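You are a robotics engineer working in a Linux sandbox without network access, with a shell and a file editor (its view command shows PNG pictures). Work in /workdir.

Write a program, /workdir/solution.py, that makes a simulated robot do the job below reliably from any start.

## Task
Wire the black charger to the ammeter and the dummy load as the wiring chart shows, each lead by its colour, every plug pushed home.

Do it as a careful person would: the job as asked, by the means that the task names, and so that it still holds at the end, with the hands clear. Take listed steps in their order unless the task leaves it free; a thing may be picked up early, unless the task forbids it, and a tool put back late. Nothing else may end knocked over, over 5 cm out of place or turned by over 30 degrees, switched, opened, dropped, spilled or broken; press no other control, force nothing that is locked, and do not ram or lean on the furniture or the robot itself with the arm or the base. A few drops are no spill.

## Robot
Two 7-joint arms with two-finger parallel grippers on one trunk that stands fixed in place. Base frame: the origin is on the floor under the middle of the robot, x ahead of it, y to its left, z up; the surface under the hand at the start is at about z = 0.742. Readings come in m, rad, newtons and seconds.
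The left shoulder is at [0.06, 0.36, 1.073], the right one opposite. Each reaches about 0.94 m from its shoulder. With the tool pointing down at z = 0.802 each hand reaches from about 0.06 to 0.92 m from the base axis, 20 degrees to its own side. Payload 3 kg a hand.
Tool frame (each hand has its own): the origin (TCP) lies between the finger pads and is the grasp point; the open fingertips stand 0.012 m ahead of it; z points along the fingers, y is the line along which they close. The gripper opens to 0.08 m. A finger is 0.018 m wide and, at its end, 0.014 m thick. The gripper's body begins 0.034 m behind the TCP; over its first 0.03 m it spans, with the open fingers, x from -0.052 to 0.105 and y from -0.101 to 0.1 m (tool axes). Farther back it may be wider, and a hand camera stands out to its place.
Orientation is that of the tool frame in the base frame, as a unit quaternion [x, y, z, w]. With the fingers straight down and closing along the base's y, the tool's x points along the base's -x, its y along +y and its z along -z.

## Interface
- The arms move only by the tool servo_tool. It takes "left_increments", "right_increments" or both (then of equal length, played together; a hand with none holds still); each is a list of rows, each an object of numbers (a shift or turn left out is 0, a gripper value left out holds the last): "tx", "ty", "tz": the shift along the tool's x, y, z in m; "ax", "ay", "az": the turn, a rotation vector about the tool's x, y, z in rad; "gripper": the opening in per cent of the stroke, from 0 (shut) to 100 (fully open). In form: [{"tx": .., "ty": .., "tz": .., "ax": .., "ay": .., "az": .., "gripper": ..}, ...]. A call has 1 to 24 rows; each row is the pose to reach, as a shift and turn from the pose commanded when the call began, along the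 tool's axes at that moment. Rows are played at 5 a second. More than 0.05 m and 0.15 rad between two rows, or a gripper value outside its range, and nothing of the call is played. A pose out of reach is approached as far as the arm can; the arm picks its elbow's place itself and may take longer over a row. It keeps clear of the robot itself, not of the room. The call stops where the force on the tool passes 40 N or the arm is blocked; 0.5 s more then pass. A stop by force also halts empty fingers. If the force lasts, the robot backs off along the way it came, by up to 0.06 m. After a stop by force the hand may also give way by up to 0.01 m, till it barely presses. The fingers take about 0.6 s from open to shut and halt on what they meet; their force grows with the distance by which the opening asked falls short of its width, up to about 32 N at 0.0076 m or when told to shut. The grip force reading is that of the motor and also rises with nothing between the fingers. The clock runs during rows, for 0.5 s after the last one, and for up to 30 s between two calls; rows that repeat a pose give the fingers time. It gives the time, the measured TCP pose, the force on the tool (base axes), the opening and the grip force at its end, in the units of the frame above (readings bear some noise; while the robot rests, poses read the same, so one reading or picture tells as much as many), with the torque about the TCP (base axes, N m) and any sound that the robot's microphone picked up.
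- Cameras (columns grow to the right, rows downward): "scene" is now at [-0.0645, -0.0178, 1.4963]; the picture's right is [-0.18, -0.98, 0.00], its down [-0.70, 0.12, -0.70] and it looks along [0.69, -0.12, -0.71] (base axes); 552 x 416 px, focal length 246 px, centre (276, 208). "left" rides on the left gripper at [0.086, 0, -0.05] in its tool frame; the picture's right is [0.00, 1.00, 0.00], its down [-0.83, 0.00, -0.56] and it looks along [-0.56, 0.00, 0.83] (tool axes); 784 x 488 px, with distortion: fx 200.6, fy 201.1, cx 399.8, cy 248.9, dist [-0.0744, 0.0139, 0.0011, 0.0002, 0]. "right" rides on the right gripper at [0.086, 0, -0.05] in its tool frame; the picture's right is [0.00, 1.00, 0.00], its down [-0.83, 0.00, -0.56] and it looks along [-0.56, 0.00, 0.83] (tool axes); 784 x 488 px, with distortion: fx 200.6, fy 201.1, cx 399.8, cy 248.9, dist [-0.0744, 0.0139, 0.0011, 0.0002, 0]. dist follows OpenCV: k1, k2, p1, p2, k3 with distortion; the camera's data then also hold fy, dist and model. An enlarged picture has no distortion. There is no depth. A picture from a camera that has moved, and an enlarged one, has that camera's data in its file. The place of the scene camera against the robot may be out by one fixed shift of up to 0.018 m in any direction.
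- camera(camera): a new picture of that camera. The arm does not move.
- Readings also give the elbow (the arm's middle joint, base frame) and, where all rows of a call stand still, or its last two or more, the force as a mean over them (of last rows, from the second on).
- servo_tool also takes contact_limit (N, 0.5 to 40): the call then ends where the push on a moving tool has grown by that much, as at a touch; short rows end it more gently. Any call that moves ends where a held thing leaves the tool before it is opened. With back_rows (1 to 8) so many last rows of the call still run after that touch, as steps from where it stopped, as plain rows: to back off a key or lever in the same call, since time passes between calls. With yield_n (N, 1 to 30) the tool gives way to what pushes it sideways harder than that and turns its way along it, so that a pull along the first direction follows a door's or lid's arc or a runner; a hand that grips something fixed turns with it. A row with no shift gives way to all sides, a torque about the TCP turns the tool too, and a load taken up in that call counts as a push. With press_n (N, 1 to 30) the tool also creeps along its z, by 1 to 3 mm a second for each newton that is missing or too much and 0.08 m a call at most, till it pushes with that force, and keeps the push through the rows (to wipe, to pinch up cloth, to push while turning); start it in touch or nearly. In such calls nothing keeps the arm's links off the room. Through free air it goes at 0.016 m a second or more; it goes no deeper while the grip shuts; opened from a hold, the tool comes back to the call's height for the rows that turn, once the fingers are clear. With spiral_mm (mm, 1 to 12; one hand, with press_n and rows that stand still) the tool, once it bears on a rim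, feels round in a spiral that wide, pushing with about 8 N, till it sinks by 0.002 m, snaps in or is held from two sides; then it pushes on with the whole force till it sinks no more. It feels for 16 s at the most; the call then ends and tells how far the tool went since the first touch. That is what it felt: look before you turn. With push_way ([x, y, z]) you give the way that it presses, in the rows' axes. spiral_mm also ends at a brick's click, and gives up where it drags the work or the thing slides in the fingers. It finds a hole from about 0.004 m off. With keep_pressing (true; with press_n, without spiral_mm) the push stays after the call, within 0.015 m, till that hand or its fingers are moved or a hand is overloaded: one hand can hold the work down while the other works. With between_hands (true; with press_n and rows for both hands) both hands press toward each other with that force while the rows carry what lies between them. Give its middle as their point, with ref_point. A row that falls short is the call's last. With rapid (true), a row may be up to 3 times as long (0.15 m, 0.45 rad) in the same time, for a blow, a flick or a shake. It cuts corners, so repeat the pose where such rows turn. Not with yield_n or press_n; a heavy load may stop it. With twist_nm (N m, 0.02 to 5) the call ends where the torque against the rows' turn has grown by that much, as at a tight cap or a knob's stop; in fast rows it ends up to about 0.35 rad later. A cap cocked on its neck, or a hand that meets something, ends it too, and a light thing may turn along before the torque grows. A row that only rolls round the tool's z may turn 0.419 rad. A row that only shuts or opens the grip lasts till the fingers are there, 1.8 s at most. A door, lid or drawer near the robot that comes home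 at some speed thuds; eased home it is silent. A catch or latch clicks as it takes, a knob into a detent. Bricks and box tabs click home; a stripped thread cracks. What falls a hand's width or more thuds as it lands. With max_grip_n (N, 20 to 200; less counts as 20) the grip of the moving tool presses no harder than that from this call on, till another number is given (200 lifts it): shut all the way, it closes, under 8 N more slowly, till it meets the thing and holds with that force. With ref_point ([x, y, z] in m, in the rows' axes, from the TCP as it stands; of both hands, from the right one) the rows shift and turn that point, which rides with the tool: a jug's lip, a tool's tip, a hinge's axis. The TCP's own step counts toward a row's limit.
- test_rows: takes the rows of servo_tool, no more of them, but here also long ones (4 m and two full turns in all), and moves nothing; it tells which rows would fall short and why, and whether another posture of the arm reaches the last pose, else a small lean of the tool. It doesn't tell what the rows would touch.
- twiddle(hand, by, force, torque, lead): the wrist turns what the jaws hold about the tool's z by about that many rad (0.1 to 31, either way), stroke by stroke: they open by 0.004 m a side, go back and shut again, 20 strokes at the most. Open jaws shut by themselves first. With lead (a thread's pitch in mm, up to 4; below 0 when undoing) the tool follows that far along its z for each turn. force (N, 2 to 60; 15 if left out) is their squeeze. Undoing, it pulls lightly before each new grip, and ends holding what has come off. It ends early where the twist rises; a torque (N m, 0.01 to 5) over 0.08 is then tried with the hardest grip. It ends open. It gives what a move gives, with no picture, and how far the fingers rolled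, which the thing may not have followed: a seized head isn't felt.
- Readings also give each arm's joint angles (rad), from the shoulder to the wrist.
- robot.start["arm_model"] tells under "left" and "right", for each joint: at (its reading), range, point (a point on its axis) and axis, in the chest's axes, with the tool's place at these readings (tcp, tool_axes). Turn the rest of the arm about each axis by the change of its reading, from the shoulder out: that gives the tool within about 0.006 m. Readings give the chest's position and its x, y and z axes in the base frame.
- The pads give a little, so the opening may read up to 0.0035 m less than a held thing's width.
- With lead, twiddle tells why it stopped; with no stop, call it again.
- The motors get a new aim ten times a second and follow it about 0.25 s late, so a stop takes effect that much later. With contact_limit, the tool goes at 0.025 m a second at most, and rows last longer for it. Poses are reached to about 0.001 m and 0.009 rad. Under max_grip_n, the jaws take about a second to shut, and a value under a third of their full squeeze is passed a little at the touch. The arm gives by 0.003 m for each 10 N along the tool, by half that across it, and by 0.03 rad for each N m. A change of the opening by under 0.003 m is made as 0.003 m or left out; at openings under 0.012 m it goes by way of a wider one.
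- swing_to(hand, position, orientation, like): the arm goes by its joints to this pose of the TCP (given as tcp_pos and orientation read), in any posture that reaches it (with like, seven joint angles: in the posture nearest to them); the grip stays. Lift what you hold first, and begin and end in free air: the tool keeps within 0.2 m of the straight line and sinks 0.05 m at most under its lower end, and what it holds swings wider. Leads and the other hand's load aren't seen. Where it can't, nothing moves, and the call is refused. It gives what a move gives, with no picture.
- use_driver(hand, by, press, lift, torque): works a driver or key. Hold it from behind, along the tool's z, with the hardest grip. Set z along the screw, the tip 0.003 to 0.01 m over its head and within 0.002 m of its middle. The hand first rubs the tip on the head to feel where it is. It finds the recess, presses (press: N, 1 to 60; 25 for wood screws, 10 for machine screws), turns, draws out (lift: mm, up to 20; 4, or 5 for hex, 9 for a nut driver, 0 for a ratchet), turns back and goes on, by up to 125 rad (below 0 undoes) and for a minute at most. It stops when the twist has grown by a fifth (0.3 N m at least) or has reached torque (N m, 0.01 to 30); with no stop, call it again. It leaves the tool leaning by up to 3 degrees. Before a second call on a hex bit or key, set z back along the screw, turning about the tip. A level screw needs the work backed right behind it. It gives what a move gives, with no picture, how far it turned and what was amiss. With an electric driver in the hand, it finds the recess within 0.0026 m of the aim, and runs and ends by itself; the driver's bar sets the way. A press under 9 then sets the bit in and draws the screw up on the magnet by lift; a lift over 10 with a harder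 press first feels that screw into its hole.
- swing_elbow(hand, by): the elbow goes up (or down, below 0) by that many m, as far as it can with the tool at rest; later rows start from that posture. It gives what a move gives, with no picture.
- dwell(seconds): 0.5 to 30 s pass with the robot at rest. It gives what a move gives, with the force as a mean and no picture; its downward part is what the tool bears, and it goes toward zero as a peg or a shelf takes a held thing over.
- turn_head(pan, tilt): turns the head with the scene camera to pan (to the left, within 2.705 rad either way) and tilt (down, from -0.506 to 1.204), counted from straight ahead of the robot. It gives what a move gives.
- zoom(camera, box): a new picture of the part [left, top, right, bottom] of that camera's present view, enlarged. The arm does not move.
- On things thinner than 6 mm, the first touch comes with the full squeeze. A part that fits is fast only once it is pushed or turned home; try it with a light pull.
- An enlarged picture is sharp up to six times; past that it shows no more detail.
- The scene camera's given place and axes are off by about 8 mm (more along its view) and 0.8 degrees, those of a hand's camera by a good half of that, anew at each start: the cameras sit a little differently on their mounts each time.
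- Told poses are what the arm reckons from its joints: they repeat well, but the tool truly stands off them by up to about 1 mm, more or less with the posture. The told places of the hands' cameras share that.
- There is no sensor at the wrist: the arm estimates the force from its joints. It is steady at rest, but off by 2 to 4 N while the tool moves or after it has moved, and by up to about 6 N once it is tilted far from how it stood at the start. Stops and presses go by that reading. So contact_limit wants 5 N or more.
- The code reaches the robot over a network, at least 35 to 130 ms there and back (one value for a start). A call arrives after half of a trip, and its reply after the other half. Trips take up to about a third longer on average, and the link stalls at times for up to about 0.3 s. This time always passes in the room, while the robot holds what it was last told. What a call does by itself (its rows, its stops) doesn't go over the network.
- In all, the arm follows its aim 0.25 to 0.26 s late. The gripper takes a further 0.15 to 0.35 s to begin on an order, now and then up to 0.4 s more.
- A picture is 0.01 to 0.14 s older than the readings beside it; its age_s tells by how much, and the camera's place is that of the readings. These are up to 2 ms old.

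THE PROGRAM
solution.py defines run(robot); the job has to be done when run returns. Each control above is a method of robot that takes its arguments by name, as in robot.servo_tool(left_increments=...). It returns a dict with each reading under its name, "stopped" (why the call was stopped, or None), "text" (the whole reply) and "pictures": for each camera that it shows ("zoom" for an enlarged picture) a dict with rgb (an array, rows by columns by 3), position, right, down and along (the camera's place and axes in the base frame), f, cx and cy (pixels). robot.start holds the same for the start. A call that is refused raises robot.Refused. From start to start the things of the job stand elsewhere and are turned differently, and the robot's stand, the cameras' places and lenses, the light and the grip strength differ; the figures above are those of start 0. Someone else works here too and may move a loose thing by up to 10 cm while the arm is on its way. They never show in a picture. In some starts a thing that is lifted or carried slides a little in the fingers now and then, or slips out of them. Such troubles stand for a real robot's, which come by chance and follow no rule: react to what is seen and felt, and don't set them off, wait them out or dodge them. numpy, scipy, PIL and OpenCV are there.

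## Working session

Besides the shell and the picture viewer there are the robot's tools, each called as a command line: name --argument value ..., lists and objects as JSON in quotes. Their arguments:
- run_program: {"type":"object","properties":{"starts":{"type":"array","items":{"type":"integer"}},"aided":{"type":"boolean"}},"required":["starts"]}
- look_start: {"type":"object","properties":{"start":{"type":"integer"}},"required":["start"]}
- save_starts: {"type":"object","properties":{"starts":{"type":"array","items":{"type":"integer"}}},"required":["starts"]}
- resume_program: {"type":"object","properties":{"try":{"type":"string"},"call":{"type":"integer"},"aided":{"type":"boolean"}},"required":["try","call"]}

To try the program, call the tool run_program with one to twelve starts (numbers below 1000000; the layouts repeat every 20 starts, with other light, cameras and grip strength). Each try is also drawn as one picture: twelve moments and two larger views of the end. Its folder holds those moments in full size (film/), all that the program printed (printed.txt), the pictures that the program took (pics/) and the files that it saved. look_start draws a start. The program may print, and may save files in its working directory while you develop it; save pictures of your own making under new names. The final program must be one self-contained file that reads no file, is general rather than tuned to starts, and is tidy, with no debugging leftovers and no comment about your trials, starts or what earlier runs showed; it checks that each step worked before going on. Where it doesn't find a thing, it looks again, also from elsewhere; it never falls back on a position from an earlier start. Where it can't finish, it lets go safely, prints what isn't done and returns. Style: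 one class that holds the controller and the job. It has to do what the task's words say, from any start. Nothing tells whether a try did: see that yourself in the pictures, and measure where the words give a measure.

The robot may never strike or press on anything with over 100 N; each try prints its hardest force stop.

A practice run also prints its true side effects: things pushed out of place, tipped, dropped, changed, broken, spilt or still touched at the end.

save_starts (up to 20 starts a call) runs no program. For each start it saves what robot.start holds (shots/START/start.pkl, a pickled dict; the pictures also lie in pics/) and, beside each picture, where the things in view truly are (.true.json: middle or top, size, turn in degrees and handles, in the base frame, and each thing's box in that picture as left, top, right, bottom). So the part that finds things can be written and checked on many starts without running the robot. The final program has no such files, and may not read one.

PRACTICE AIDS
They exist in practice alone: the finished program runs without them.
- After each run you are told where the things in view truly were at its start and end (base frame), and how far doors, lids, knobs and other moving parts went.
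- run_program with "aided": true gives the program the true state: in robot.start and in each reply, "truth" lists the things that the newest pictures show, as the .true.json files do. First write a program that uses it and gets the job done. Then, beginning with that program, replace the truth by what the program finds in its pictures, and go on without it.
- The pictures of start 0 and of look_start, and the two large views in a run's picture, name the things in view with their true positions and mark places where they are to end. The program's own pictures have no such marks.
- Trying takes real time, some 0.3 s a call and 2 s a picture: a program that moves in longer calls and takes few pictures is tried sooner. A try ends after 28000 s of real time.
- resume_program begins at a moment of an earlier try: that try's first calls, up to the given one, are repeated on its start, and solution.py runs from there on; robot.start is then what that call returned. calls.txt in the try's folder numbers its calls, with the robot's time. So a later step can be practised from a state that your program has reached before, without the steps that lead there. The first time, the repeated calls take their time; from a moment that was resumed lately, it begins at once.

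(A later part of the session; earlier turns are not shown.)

```bash
cd /workdir; cat dev/p_vision.py
```

```text
    # ------------------------------------------------------------------ pictures

    def view_of(self, hand, picture):
        """A hand camera's picture with the pose that the arm tells for it."""
        axes = np.stack([picture[k] for k in ("right", "down", "along")], 1)
        return Rec(hand=hand, rgb=np.asarray(picture["rgb"], np.float32),
                   told_at=np.array(picture["position"], float), told_axes=Rotation.from_matrix(axes).as_matrix(),
                   focal=np.array([picture["f"], picture.get("fy", picture["f"])]),
                   centre=np.array([picture["cx"], picture["cy"]]),
                   dist=np.array(picture.get("dist", np.zeros(5)), float), opening=self.opening(hand))

    def eye(self, view, mount=None):
        """Place and axes of the camera, corrected by the measured error of its mount."""
        mount = self.mount[view.hand] if mount is None else mount
        return (view.told_at + view.told_axes @ mount[:3],
                view.told_axes @ Rotation.from_rotvec(mount[3:]).as_matrix())

    def project(self, view, points, mount=None):
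        at, axes = self.eye(view, mount)
        q = (np.asarray(points, float) - at) @ axes
        depth = np.maximum(q[..., 2], 0.25 * np.hypot(q[..., 0], q[..., 1]) + 1e-6)
        x, y = q[..., 0] / depth, q[..., 1] / depth
        k1, k2, p1, p2, k3 = view.dist
        r2 = x * x + y * y
        gain = 1 + r2 * (k1 + r2 * (k2 + r2 * k3))
        u = x * gain + 2 * p1 * x * y + p2 * (r2 + 2 * x * x)
        v = y * gain + p1 * (r2 + 2 * y * y) + 2 * p2 * x * y
        return np.stack([u, v], -1) * view.focal + view.centre - 0.5

    def point_at_height(self, view, pixel, z):
        at, axes = self.eye(view)
        flat = (np.asarray(pixel, float) + 0.5 - view.centre) / view.focal
        x, y = cv2.undistortPointsIter(flat.reshape(1, 1, 2), np.eye(3), view.dist, None, None, (3, 50, 1e-9))[0, 0]
        ray = axes @ [x, y, 1.0]
        return at + ray * (z - at[2]) / min(ray[2], -1e-3)

    def tool_in(self, view):
        """The tool's pose at the moment of a picture."""
        axes = view.told_axes @ self.nominal_axes[view.hand].T
        return view.told_at - axes @ self.nominal_at[view.hand], axes

    def standing_things(self, view):
        """Mask of the pixels that the cases and the seated plugs cover."""
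        solids = []
        for device, place in self.places.items():
            width, depth, height = DEVICES[device].size
            corners = np.stack(np.meshgrid([0, depth], np.linspace(-width / 2, width / 2, 4), [0, height]), -1).reshape(-1, 3)
            solids.append(np.append(place[:2], TABLE) + corners @ self.plug_axes(place[3]).T)
        for plug in (self.seated_plug(*key) for key in self.seated):
            solids.append(plug.at + (np.vstack(self.plug_solids()[:2]) * [1, 1.2, 1.2]) @ self.plug_axes(plug.yaw).T)
        return self.silhouettes(view, solids)

    def silhouettes(self, view, solids):
        mask = np.zeros(view.rgb.shape[:2], np.uint8)
        for solid in solids:
            cv2.fillConvexPoly(mask, cv2.convexHull(np.round(self.project(view, solid)).astype(np.int32)), 1)
        return mask

    def own_parts(self, view):
        """Mask of the pixels that the hand's own fingers and body cover."""
        at, axes = self.tool_in(view)
        half = view.opening / 2
        parts = [[(x, y, -0.034) for x in (-0.02, 0.02) for y in np.linspace(-0.1, 0.1, 9)]
                 + [(0.03, y, -0.09) for y in (-0.1, 0, 0.1)]]
        for side in (-1, 1):
            parts.append([(x, side * (half + y), z) for x in (-0.011, 0.011) for y in (-0.001, 0.016) for z in (0.013, -0.012)])
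            parts.append([(x, side * (half + y), z) for x in (-0.012, 0.012)
                          for y, z in ((0.004, -0.01), (0.017, -0.005), (0.004, -0.036), (0.03, -0.036))])
        return self.silhouettes(view, [at + np.array(part) @ axes.T for part in parts])

    def sample(self, view, points):
        """The colours in which a grid of points appears, and which of the points are in sight."""
        pixels = self.project(view, points).astype(np.float32)
        rgb = cv2.remap(view.rgb, pixels, None, cv2.INTER_LINEAR, borderMode=cv2.BORDER_REPLICATE)
        hidden = cv2.remap(self.own_parts(view), pixels, None, cv2.INTER_NEAREST, borderValue=1)
        return rgb, hidden == 0

    def tint(self, view, rgb, colour):
        """How strongly each pixel has a lead's colour, from 0 to 1."""
        r, g, b = np.moveaxis(rgb * self.white[view.hand], -1, 0)
        total = r + g + b + 25
        if colour == "red":
            strength = (r - np.maximum(g, b) - 0.8 * np.abs(g - b)) / total / 0.32
        elif colour == "yellow":
            strength = (np.minimum(r, 1.15 * g) - b - 2 * np.maximum(r - 1.4 * g, 0) - 2 * np.maximum(g - r, 0)) / total / 0.32
        else:
            strength = (g - np.maximum(r, b)) / total / 0.2
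        return np.clip(strength, 0, 1)

    def balance_white(self, view):
        """Takes the grey mat under the hand as neutral."""
        at, _ = self.eye(view)
        grid = np.stack(np.meshgrid(np.linspace(0.38, 0.58, 60), at[1] + np.linspace(-0.15, 0.15, 60), TABLE), -1)[:, :, 0]
        rgb, seen = self.sample(view, grid)
        mat = np.median(rgb[seen], axis=0)
        self.white[view.hand] = np.clip(mat.mean() / mat, 0.8, 1.25).astype(np.float32)
        self.mat_light[view.hand] = float(mat.mean())

    # ------------------------------------------------------------------ devices

    @staticmethod
    def heading(yaw):
        return np.array([np.cos(yaw), np.sin(yaw), 0.0])

    def socket(self, device, colour, place=None):
        """Middle of a socket's mouth; a device's place is x, y, z of its panel's middle and its yaw."""
        place = self.places[device] if place is None else place
        return place[:3] + DEVICES[device].sockets[colour] * self.heading(place[3] + np.pi / 2)

    def ring_blobs(self, view, colour):
        """Points at socket height where a patch of about a ring's size and colour shows."""
        mask = (self.tint(view, cv2.GaussianBlur(view.rgb, (0, 0), 0.6), colour) > 0.4) & (self.own_parts(view) == 0)
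        _, _, stats, centres = cv2.connectedComponentsWithStats(mask.astype(np.uint8))
        points = []
        for (_, _, width, _, area), centre in zip(stats[1:], centres[1:]):
            point = self.point_at_height(view, centre, TABLE + SOCKET_HEIGHT)
            across = np.linalg.norm(self.point_at_height(view, centre + [width, 0], point[2]) - point)
            if area >= 4 and 0.008 < across < 0.026 and 0.4 < point[0] < 1.0 and abs(point[1]) < 0.65:
                points.append(point)
        return points

    def find_ring(self, view, near, yaw, reach):
        """The best concentric pattern on a panel near a point: its middle and how clean it is (0 to 1)."""
        step = 0.0002 if reach < 0.006 else 0.0003
        side = self.heading(yaw + np.pi / 2)
        edge = int(0.0098 / step)
        ticks = np.arange(-int(reach / step) - edge, int(reach / step) + edge + 1) * step
        rgb, seen = self.sample(view, near + ticks[None, :, None] * side + ticks[:, None, None] * UP)
        rgb = np.sqrt(rgb)
        radius = np.hypot(*np.mgrid[-edge:edge + 1, -edge:edge + 1]) * step

        def sums(image, kernel):
            return cv2.filter2D(image, -1, kernel.astype(np.float32))[edge:-edge, edge:-edge]

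        disc = radius < 0.0098
        mean_part = (sums(rgb, disc) ** 2).sum(-1) / disc.sum()
        spread = sums((rgb ** 2).sum(-1), disc) - mean_part
        bounds = (0, 0.0021, 0.0031, RING_RADIUS, 0.0098)
        zones = [(radius >= a) & (radius < b) for a, b in zip(bounds, bounds[1:])]
        explained = sum((sums(rgb, zone) ** 2).sum(-1) / zone.sum() for zone in zones) - mean_part
        score = explained / (spread + 0.01 * disc.sum())
        score[sums((~seen).astype(np.float32), radius < RING_RADIUS) > 0.5] = 0
        row, col = np.unravel_index(score.argmax(), score.shape)
        if min(row, col) == 0 or max(row, col) == len(score) - 1:
            return near, 0.0

        def peak(a, b, c):
            return 0.5 * (a - c) / min(a - 2 * b + c, -1e-9)

        middle = (len(score) - 1) / 2
        across = col - middle + peak(*score[row, col - 1:col + 2])
        up = row - middle + peak(*score[row - 1:row + 2, col])
        return near + step * (across * side + up * UP), float(score[row, col])

    def spot_device(self, view, device):
        """A device's place from the pattern of its coloured rings, or None."""
        sockets = DEVICES[device].sockets
        first, second = [c for c in sockets if c != "black"]
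        best, best_score = None, 0.4
        for a in self.ring_blobs(view, first):
            for b in self.ring_blobs(view, second):
                yaw = np.arctan2(b[0] - a[0], a[1] - b[1])
                if abs(np.linalg.norm(a - b) - (sockets[first] - sockets[second])) > 0.007 or abs(yaw) > rad(45):
                    continue
                middle = (a + b) / 2 - (sockets[first] + sockets[second]) / 2 * self.heading(yaw + np.pi / 2)
                place = np.append(middle, yaw)
                score = min(self.find_ring(view, self.socket(device, c, place), yaw, 0.005)[1] for c in (first, second))
                if score > best_score:
                    best, best_score = place, score
        return best

    # ------------------------------------------------------------------ plugs

    @staticmethod
    def plug_solids():
        """Corner points of a plug's body, tail and pin, with x along the pin."""
        def section(x, half, flat):
            return [(x, s * a, t * b) for s in (-1, 1) for t in (-1, 1) for a, b in ((half, flat), (flat, half))]

        body = (section(0, FLAT, FLAT) + section(-CHAMFER, PLUG_HALF, FLAT)
                + section(CHAMFER - BODY, PLUG_HALF, FLAT) + section(-BODY, FLAT, FLAT))
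        tail = section(-BODY, 0.004, 0.0017) + section(-BODY - TAIL, 0.0026, 0.0011)
        pin = section(0, 0.002, 0.0008) + section(PIN, 0.002, 0.0008)
        return np.array(body), np.array(tail), np.array(pin)

    def outline_distance(self, view, solid, pixels):
        """How many pixels outside the outline of a convex solid each pixel lies (negative inside)."""
        corners = self.project(view, solid)
        hull = corners[cv2.convexHull(corners.astype(np.float32), returnPoints=False)[:, 0]]
        edges = np.roll(hull, -1, 0) - hull
        normals = np.stack([edges[:, 1], -edges[:, 0]], 1) / (np.linalg.norm(edges, axis=1, keepdims=True) + 1e-9)
        return (pixels @ normals.T - (hull * normals).sum(1)).max(1)

    def fit_plug(self, view, colour, at, yaw):
        """Fits the outline of a lying plug to a picture, leaving out what other leads hide. The plug that it
        gives has a doubt: the share of it that doesn't match."""
        solids = self.plug_solids()
        start, spread = np.array([*at[:2], yaw]), np.array([0.005, 0.005, 0.3])
        free = self.own_parts(view) == 0
        plug = Rec(colour=colour, at=np.array([*at[:2], TABLE + PLUG_HALF]), yaw=yaw, doubt=1.0, sure=False)
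        ground = self.ground_light(view, plug)
        scale = view.focal[0] / max((at - self.eye(view)[0]) @ self.eye(view)[1][:, 2], 0.02)
        z = np.zeros(3)

        def outside(z, solid, pixels):
            x = start + z * spread
            return self.outline_distance(view, [x[0], x[1], TABLE + PLUG_HALF] + solid @ self.plug_axes(x[2]).T, pixels)

        for blur in (0.0015, 0.0005):
            corners = self.project(view, plug.at + np.vstack(solids) @ self.plug_axes(plug.yaw).T)
            low = np.maximum(corners.min(0) - 0.01 * scale, 0).astype(int)
            high = np.minimum(corners.max(0) + 0.01 * scale, np.array(free.shape[::-1]) - 1).astype(int)
            if (high - low).min() < 6:
                return plug
            soft = max(blur * scale, 0.6)
            layers = self.own_and_other(view, view.rgb[low[1]:high[1], low[0]:high[0]], colour, ground)
            stride = max(1, int(0.0008 * scale))
            pixels = np.stack(np.meshgrid(np.arange(low[0], high[0], stride), np.arange(low[1], high[1], stride)), -1).reshape(-1, 2)
            stub = solids[1] * [1, 1.5, 1.5] - [TAIL + 0.002, 0, 0]
            body, tail, pin, cable = (outside(z, solid, pixels) / scale for solid in (*solids, stub))
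            near = np.minimum(body, tail)
            keep = (near < 0.0015 + 3 * blur) & ((np.minimum(pin, cable) > 0) | (near < 0)) & free[pixels[:, 1], pixels[:, 0]]
            if (near[keep] < 0).sum() < max(0.4 * (near < 0).sum(), 12):
                return plug
            pixels = pixels[keep]
            shown, other = (cv2.GaussianBlur(layer, (0, 0), max(soft - 0.5, 0.3))[::stride, ::stride].reshape(-1)[keep]
                            for layer in layers)
            weight = np.clip(1 - 2 * other, 0, 1)

            def cover(z):
                return 0.5 - 0.5 * np.tanh(np.minimum(outside(z, solids[0], pixels), outside(z, solids[1], pixels)) / soft * 0.8)

            def residual(z):
                return np.append((cover(z) - shown) * weight * 30 / np.sqrt(len(shown)), 0.3 * z)

            z = least_squares(residual, z + 1e-3, jac=self.slope(residual), max_nfev=12).x
            plug.at[:2], plug.yaw = start[:2] + z[:2] * spread[:2], self.wrap(start[2] + z[2] * spread[2])
        covered = cover(z)
        plug.doubt = float((np.abs(covered - shown) @ weight + 0.4 * covered @ (1 - weight)) / (covered.sum() + 1e-6))
        return plug

    @staticmethod
    def slope(function, step=0.01):
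        """Jacobian of a function by forward differences of a fixed size."""
        def jacobian(z):
            here = function(z)
            return np.stack([(function(z + step * e) - here) / step for e in np.eye(len(z))], 1)
        return jacobian

    def likeness(self, view, rgb, colour, ground):
        """Like tint, but black too, which is judged against the brightness of the ground around it."""
        if colour != "black":
            return np.clip((self.tint(view, rgb, colour) - 0.15) / 0.7, 0, 1)
        light = (rgb * self.white[view.hand]).max(-1)
        coloured = np.max([self.tint(view, rgb, c) for c in CHART if c != "black"], 0)
        return (np.clip((0.62 - light / (ground + 1)) / 0.24, 0, 1) * np.clip(2 - 4 * coloured, 0, 1)).astype(np.float32)

    def own_and_other(self, view, rgb, colour, ground):
        """How far pixels have one lead's colour, and how far they have that of another lead instead."""
        shown = {c: self.likeness(view, rgb, c, ground) for c in CHART}
        own = shown.pop(colour)
        return own, np.maximum(np.max(list(shown.values()), 0) - own, 0)

    @staticmethod
    def plug_axes(yaw, pitch=0.0):
        return Rotation.from_euler("ZY", [yaw, -pitch]).as_matrix()

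    def along(self, plug, back):
        """The point of a plug's axis that lies so far behind its shoulder."""
        return plug.at - np.multiply.outer(back, self.heading(plug.yaw))
< truncated lines 271-302 >
...p.mgrid[-0.05:0.025:0.003, -0.03:0.031:0.003, 0:1].reshape(3, -1).T @ self.plug_axes(yaw).T, but)

    def follow_cable(self, view, colour, start, yaw):
        """The direction, near a yaw, in which a thin line of a colour leaves a point, and how clear it is (0 to 1)."""
        angles, lengths = np.meshgrid(yaw + rad(np.arange(-72, 73, 3)), np.linspace(0.006, 0.03, 13))
        along = np.stack([np.cos(angles), np.sin(angles), 0 * angles], -1)
        (left, _), (line, seen), (right, _) = (self.sample(view, start + lengths[..., None] * along + aside * np.cross(UP, along))
                                               for aside in (-0.005, 0, 0.005))
        way = self.white[view.hand] * CABLE_TINT[colour]
        ridge = np.minimum((line - left) @ way, (line - right) @ way)
        strength = np.clip(ridge / (0.2 * np.median(left + right) / 2 + 3), 0, 1) * seen
        loose = cv2.dilate(strength, np.ones((1, 5))).mean(0)
        return angles[0, np.argmax(loose + strength.mean(0))], float(loose.max())

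    def has_cable(self, view, plug):
        return self.follow_cable(view, plug.colour, self.along(plug, BODY + TAIL) - 0.003 * UP, plug.yaw + np.pi)[1]

    def trace_cable(self, plug):
        """Points of a plug's cable, every 2 cm from its tail on, as far as it shows clearly. Where the plug
        itself is unclear, the cable is sought all round it."""
        def trace(yaw):
            points = [self.middle(plug) + (BODY / 2 + TAIL) * self.heading(yaw) - 0.003 * UP]
            for _ in range(7):
                yaw, clear = self.follow_cable(self.best_view(points[-1]), plug.colour, points[-1], yaw)
                if clear < 0.5:
                    break
                points.append(points[-1] + 0.02 * self.heading(yaw))
            return points[1:]

        return max((trace(plug.yaw + rad(turn)) for turn in ((180, 145, 215, 0, 35, -35) if plug.doubt > 0.25 else (180,))), key=len)

    def edge_crossing(self, colour):
        """A point at which a cable lies just inside the bench's front edge, and its yaw there; or None."""
        edge = np.array([self.panel_line()[0] - APRON, self.bench.corner[1], TABLE + 0.002])
        row = int((edge[0] + 0.015 - self.bench.corner[0]) * 1000)
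        shown = cv2.blur(self.bench.cover[colour][row:row + 3], (5, 3))[1]
        start = edge + [0.015, shown.argmax() / 1000, 0]
        yaw, clear = self.follow_cable(self.best_view(start), colour, start, 0.0)
        return (start + 0.012 * self.heading(yaw), yaw) if min(shown.max(), clear) > 0.5 else None

    def runs_under_charger(self, colour):
        """Whether a loose lead meets the charger's front edge between its feet. Black wouldn't show there."""
        if colour == "black" or len(self.free_sockets(colour)) < 2:
            return False
        place = self.places["charger"]
        edge = np.append(place[:2], TABLE + 0.002)
        grid = edge + np.mgrid[-0.004:-0.0005:0.001, -0.06:0.06:0.001, 0:1][..., 0].transpose(1, 2, 0) @ self.plug_axes(place[3]).T
        view = self.best_view(edge)
        rgb, seen = self.sample(view, grid)
        shows = ((self.tint(view, rgb, colour) > 0.3) & seen).any(0)
        return np.trim_zeros(~shows).size - (~shows).sum() >= 3

    def best_view(self, point):
        """The sharpest of the top view's pictures that shows a point with its surroundings."""
        around = point + 0.05 * np.array([[(1, 0, 0), (0, 1, 0), (-1, 0, 0), (0, -1, 0)]])
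        return next((view for view in self.bench.views[:0:-1] if self.sample(view, around)[1].all()), self.bench.views[0])

    def has_ends(self, view, plug):
        """How much more of the plug's colour shows at its tail than at its pin, from -1 to 1."""
        beyond, across = np.meshgrid(np.linspace(0.003, 0.008, 6), [-0.002, 0, 0.002])
        spots = np.vstack([beyond + 0.002, -BODY - beyond])[..., None] * [1, 0, 0] + np.vstack([across] * 2)[..., None] * [0, 1, 0]
        rgb = self.sample(view, plug.at + spots @ self.plug_axes(plug.yaw).T)[0]
        shown = self.likeness(view, rgb, plug.colour, self.ground_light(view, plug))
        return float(shown[3:].mean() - shown[:3].mean())

    def surroundings(self, view, plug):
        along, across = np.meshgrid(np.linspace(-0.045, 0.02, 14), [-0.02, -0.016, -0.012, 0.012, 0.016, 0.02])
        points = plug.at + along[..., None] * self.heading(plug.yaw) + across[..., None] * self.heading(plug.yaw + np.pi / 2)
        return self.sample(view, points)[0] * self.white[view.hand]

    def ground_light(self, view, plug):
        return np.percentile(self.surroundings(view, plug).max(-1), 65)

    def on_bench(self, view, plug):
        """The share of a plug's surroundings that has the bench's pale, even colour."""
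        rgb = self.surroundings(view, plug)
        pale = (np.ptp(rgb, axis=-1) < 0.25 * rgb.max(-1)) & (rgb.max(-1) > 0.45 * self.mat_light[view.hand])
        return float(pale.mean())

    def find_plugs(self, colour):
        """Whatever looks like a plug of a colour in the top view, the least doubtful first."""
        own = self.bench.shown[colour]
        other = np.max([layer for c, layer in self.bench.shown.items() if c != colour], 0)
        shown = np.maximum(own, other * np.clip(2.5 * cv2.blur(own, (13, 13)), 0, 0.8))
        core = cv2.blur(shown, (9, 9))
        peaks = (core > 0.65) & (core >= cv2.dilate(core, np.ones((9, 9))))
        count, _, _, centres = cv2.connectedComponentsWithStats(cv2.dilate(peaks.astype(np.uint8), np.ones((3, 3))))
        found, tried = [], []
        for score, row, col, yaw in sorted((self.match_plug(shown, col, row) for col, row in centres[1:count]), reverse=True):
            centre = self.bench.corner + np.array([row, col, 0]) * 0.001
            if score < 0.35 or len(tried) == 8 or any(np.linalg.norm(centre - point) < 0.011 for point in tried):
                continue
            tried.append(centre)
            view = self.best_view(centre)
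            plugs = [self.fit_plug(view, colour, centre + BODY / 2 * self.heading(a), a) for a in (yaw, yaw + np.pi)]
            for plug in plugs:
                plug.doubt += (0.15 * (1 - self.has_cable(view, plug)) + 0.15 * (1 - self.has_ends(view, plug))
                               + max(0.65 - self.on_bench(view, plug), 0))
            found.append(min(plugs, key=lambda p: p.doubt))
        return sorted(found, key=lambda p: p.doubt)

    @staticmethod
    def match_plug(shown, col, row):
        """Best place and yaw of a plug's body near a cell of a top view in millimetres, with its score."""
        along, across = np.meshgrid(np.arange(-34, 35), np.arange(-23, 24), indexing="ij")
        a, b = along[10:-10, 8:-8], np.abs(across[10:-10, 8:-8])
        inside = (np.abs(a) <= 13) & (b <= 5)
        outside = ((b >= 11) & (np.abs(a) <= 18)) | ((np.abs(a) >= 20) & (b >= 5) & (b <= 8))
        kernel = (inside / inside.sum() - outside / outside.sum()).astype(np.float32)
        best = (-1.0, row, col, 0.0)
        for yaw in rad(np.arange(0, 180, 7.5)):
            c, s = np.cos(yaw), np.sin(yaw)
            turned = cv2.remap(shown, (col + s * along + c * across).astype(np.float32),
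                               (row + c * along - s * across).astype(np.float32), cv2.INTER_LINEAR)
            _, score, _, (j, i) = cv2.minMaxLoc(cv2.matchTemplate(turned, kernel, cv2.TM_CCORR))
            best = max(best, (score, row + c * (i - 10) - s * (j - 8), col + s * (i - 10) + c * (j - 8), yaw))
        return best

    def outline_edges(self, view, at, axes):
        """The edges that make up a plug's outline in a picture, as pairs of points in the plug's frame."""
        edges = []
        for solid, shortest in zip(self.plug_solids(), (0.002, 0.005, 0.005)):
            hull = solid[cv2.convexHull(self.project(view, at + solid @ axes.T).astype(np.float32), returnPoints=False)[:, 0]]
            for a, b in zip(hull, np.roll(hull, -1, 0)):
                length = np.linalg.norm(b - a)
                cuts = np.linspace(a, b, int(length / 0.007) + 2)
                edges += list(zip(cuts, cuts[1:])) if length > shortest else []
        return np.array(edges)

    def edge_steps(self, view, edges, reach):
        """The step of colour across each of some straight edges, given for many trial poses as pairs of points."""
        ends = self.project(view, edges)
        line = ends[..., 1, :] - ends[..., 0, :]
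        normals = line[..., None, ::-1] * [1, -1] / (np.linalg.norm(line, axis=-1)[..., None, None] + 1e-6)
        pixels = np.linspace(ends[..., 0, :], ends[..., 1, :], 6, axis=-2)[..., 1:-1, :]
        image = cv2.GaussianBlur(np.sqrt(view.rgb), (0, 0), 0.6 * reach)
        one, other = (cv2.remap(image, (pixels + side * reach * normals).reshape(len(edges), -1, 2).astype(np.float32), None,
                                cv2.INTER_LINEAR, borderMode=cv2.BORDER_REPLICATE) for side in (-1, 1))
        return np.linalg.norm((one - other).reshape(len(edges), -1, 4, 3).mean(2), axis=-1)

    def fit_edges(self, view, at, axes, edges, spread, tries=16000):
        """Shifts and turns a plug, within a spread along and about its own axes, till the given edges lie on
        steps of colour in a sharp picture. Gives its place, its axes and the mean strength of the steps."""
        middle = np.array([-BODY / 2, 0, 0])
        eye, eye_axes = self.eye(view)
        lengths = np.linalg.norm(np.diff(self.project(view, at + edges @ axes.T), axis=1)[:, 0], axis=1)
        scale = view.focal[0] / ((at + axes @ middle - eye) @ eye_axes[:, 2])
        best = np.zeros((1, 6))
        for share, stray, gap in ((1, 1, 0.0005), (0.25, 0.15, 0.0004), (0.2, 0.08, 0.0003), (0.12, 0.04, 0.0002),
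                                  (0.1, 0.02, 0.00015)):
            count = int(share * tries)
            moves = best[self.random.integers(len(best), size=count)] + stray * self.random.uniform(-1, 1, (count, 6)) * spread
            turns = axes @ Rotation.from_rotvec(moves[:, 3:]).as_matrix()
            places = at + (middle + moves[:, :3]) @ axes.T
            moved = places[:, None] + (edges - middle).reshape(-1, 3) @ turns.transpose(0, 2, 1)
            scores = np.sqrt(self.edge_steps(view, moved.reshape(count, -1, 2, 3), max(gap * scale, 1.2))) @ lengths / lengths.sum()
            order = np.argsort(-scores)
            best = moves[order[:max(count // 100, 5)]]
        return places[order[0]] - turns[order[0]] @ middle, turns[order[0]], float(scores[order[0]])

    def held_plug(self, tool, hold):
        """The shoulder's place and the axes of a plug in the hand."""
        level = tool[1] @ self.axes_of(np.array([0, 0, 0, 0, hold[2], 0])).T
        return tool[0] + level @ [hold[0], 0, hold[1]], level

    def read_hold(self, view, hold):
        """How a plug really lies in the hand, from a close picture of its back: the outline of its body gives
        its place, and the rims of its tail give its pitch. Also tells how clear the outline is."""
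        def ring(x, corners):
            points = np.insert(np.array(corners, float), 0, x, axis=1)
            return np.stack([points[:-1], points[1:]], 1)

        a, b = PLUG_HALF + 0.0001, FLAT + 0.0001
        back = np.array([CHAMFER - BODY, 0, 0])
        outline = ring(back[0], [(a, b), (b, a), (0, a), (-b, a), (-a, b), (-a, 0),
                                 (-a, -b), (-b, -a), (0, -a), (b, -a), (a, -b), (a, 0), (a, b)])
        outline = outline @ Rotation.from_euler("X", rad(45) * (view.opening > ON_CHAMFERS)).as_matrix()
        arc = np.array([(np.cos(t), np.sin(t)) for t in rad(np.arange(0, 181, 30))])
        rims = np.vstack([ring(-BODY, 0.00445 * arc), ring(-BODY - TAIL, 0.00283 * arc)])
        tool = self.tool_in(view)
        at, axes, score = self.fit_edges(view, *self.held_plug(tool, hold + [0.001, 0.001, 0]), outline,
                                         [0.005, 0.003, 0.005, 0.04, 0, 0], tries=24000)
        pitches = rad(np.arange(-20, 20.1, 0.25))
        turns = axes @ Rotation.from_euler("Y", -pitches[:, None]).as_matrix()
        steps = self.edge_steps(view, at + axes @ back + np.einsum("nij,ekj->neki", turns, rims - back), 1.8)
        best = np.argmax(steps[:, :6].mean(1) * steps[:, 6:].mean(1))
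        offset = turns[best].T @ (at + axes @ back - tool[0]) - back
        return np.array([offset[0], offset[2], hold[2] - pitches[best]]), score

    def tail_shows(self, view, colour, hold):
        """Whether no other lead hangs across the back of a held plug."""
        at, axes = self.held_plug(self.tool_in(view), hold)
        grid = np.stack(np.meshgrid([-BODY, -BODY - TAIL / 2], np.linspace(-0.004, 0.004, 9), np.linspace(-0.003, 0.0045, 9)), -1)
        rgb = self.sample(view, at + grid.reshape(1, -1, 3) @ axes.T)[0]
        shown = {c: self.tint(view, rgb, c) > 0.3 for c in CHART if c != "black"}
        return shown.get(colour, ~np.any(list(shown.values()), 0)).mean() > 0.9

    def body_shows(self, view, plug):
        """The share of a plug's top that has its colour in a picture; what other leads hide counts half."""
        grid = np.stack(np.meshgrid(np.linspace(-0.026, -0.004, 12), np.linspace(-0.004, 0.004, 5), 0.005), -1)[:, :, 0]
        rgb = self.sample(view, plug.at + grid @ self.plug_axes(plug.yaw).T)[0]
        own, other = self.own_and_other(view, rgb, plug.colour, self.ground_light(view, plug))
        return float((own + other / 2).mean())

    def refine_plug(self, view, plug):
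        """A lying plug's exact place in a close picture, or None if it isn't about where it was seen."""
        found = []
        for at, yaw in ((plug.at, plug.yaw), (plug.at - BODY * self.heading(plug.yaw), plug.yaw + np.pi)):
            axes = self.plug_axes(yaw)
            at, axes, score = self.fit_edges(view, at, axes, self.outline_edges(view, at, axes), [0.008, 0.007, 0, 0, 0, 0.25])
            fit = Rec(colour=plug.colour, at=at, yaw=np.arctan2(axes[1, 0], axes[0, 0]))
            fit.score = score * (1 + 0.3 * self.has_ends(view, fit))
            if self.body_shows(view, fit) > 0.6:
                found.append(fit)
        return max(found, key=lambda fit: fit.score, default=None)

    @staticmethod
    def wrap(angle):
        return (angle + np.pi) % (2 * np.pi) - np.pi

    @staticmethod
    def box_distance(points, middle, yaw, half):
        """Distance of points from an upright box (negative inside)."""
        c, s = np.cos(yaw), np.sin(yaw)
        over = np.abs((points - middle) @ np.array([[c, -s, 0], [s, c, 0], [0, 0, 1]])) - half
        return np.linalg.norm(np.maximum(over, 0), axis=-1) + np.minimum(over.max(-1), 0)

    def case_distance(self, device, points):
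        width, depth, height = DEVICES[device].size
        place = self.places[device]
        middle = np.append(place[:2], TABLE) + depth / 2 * self.heading(place[3])
        return self.box_distance(points, middle, place[3], np.array([depth / 2, width / 2, height]))
```

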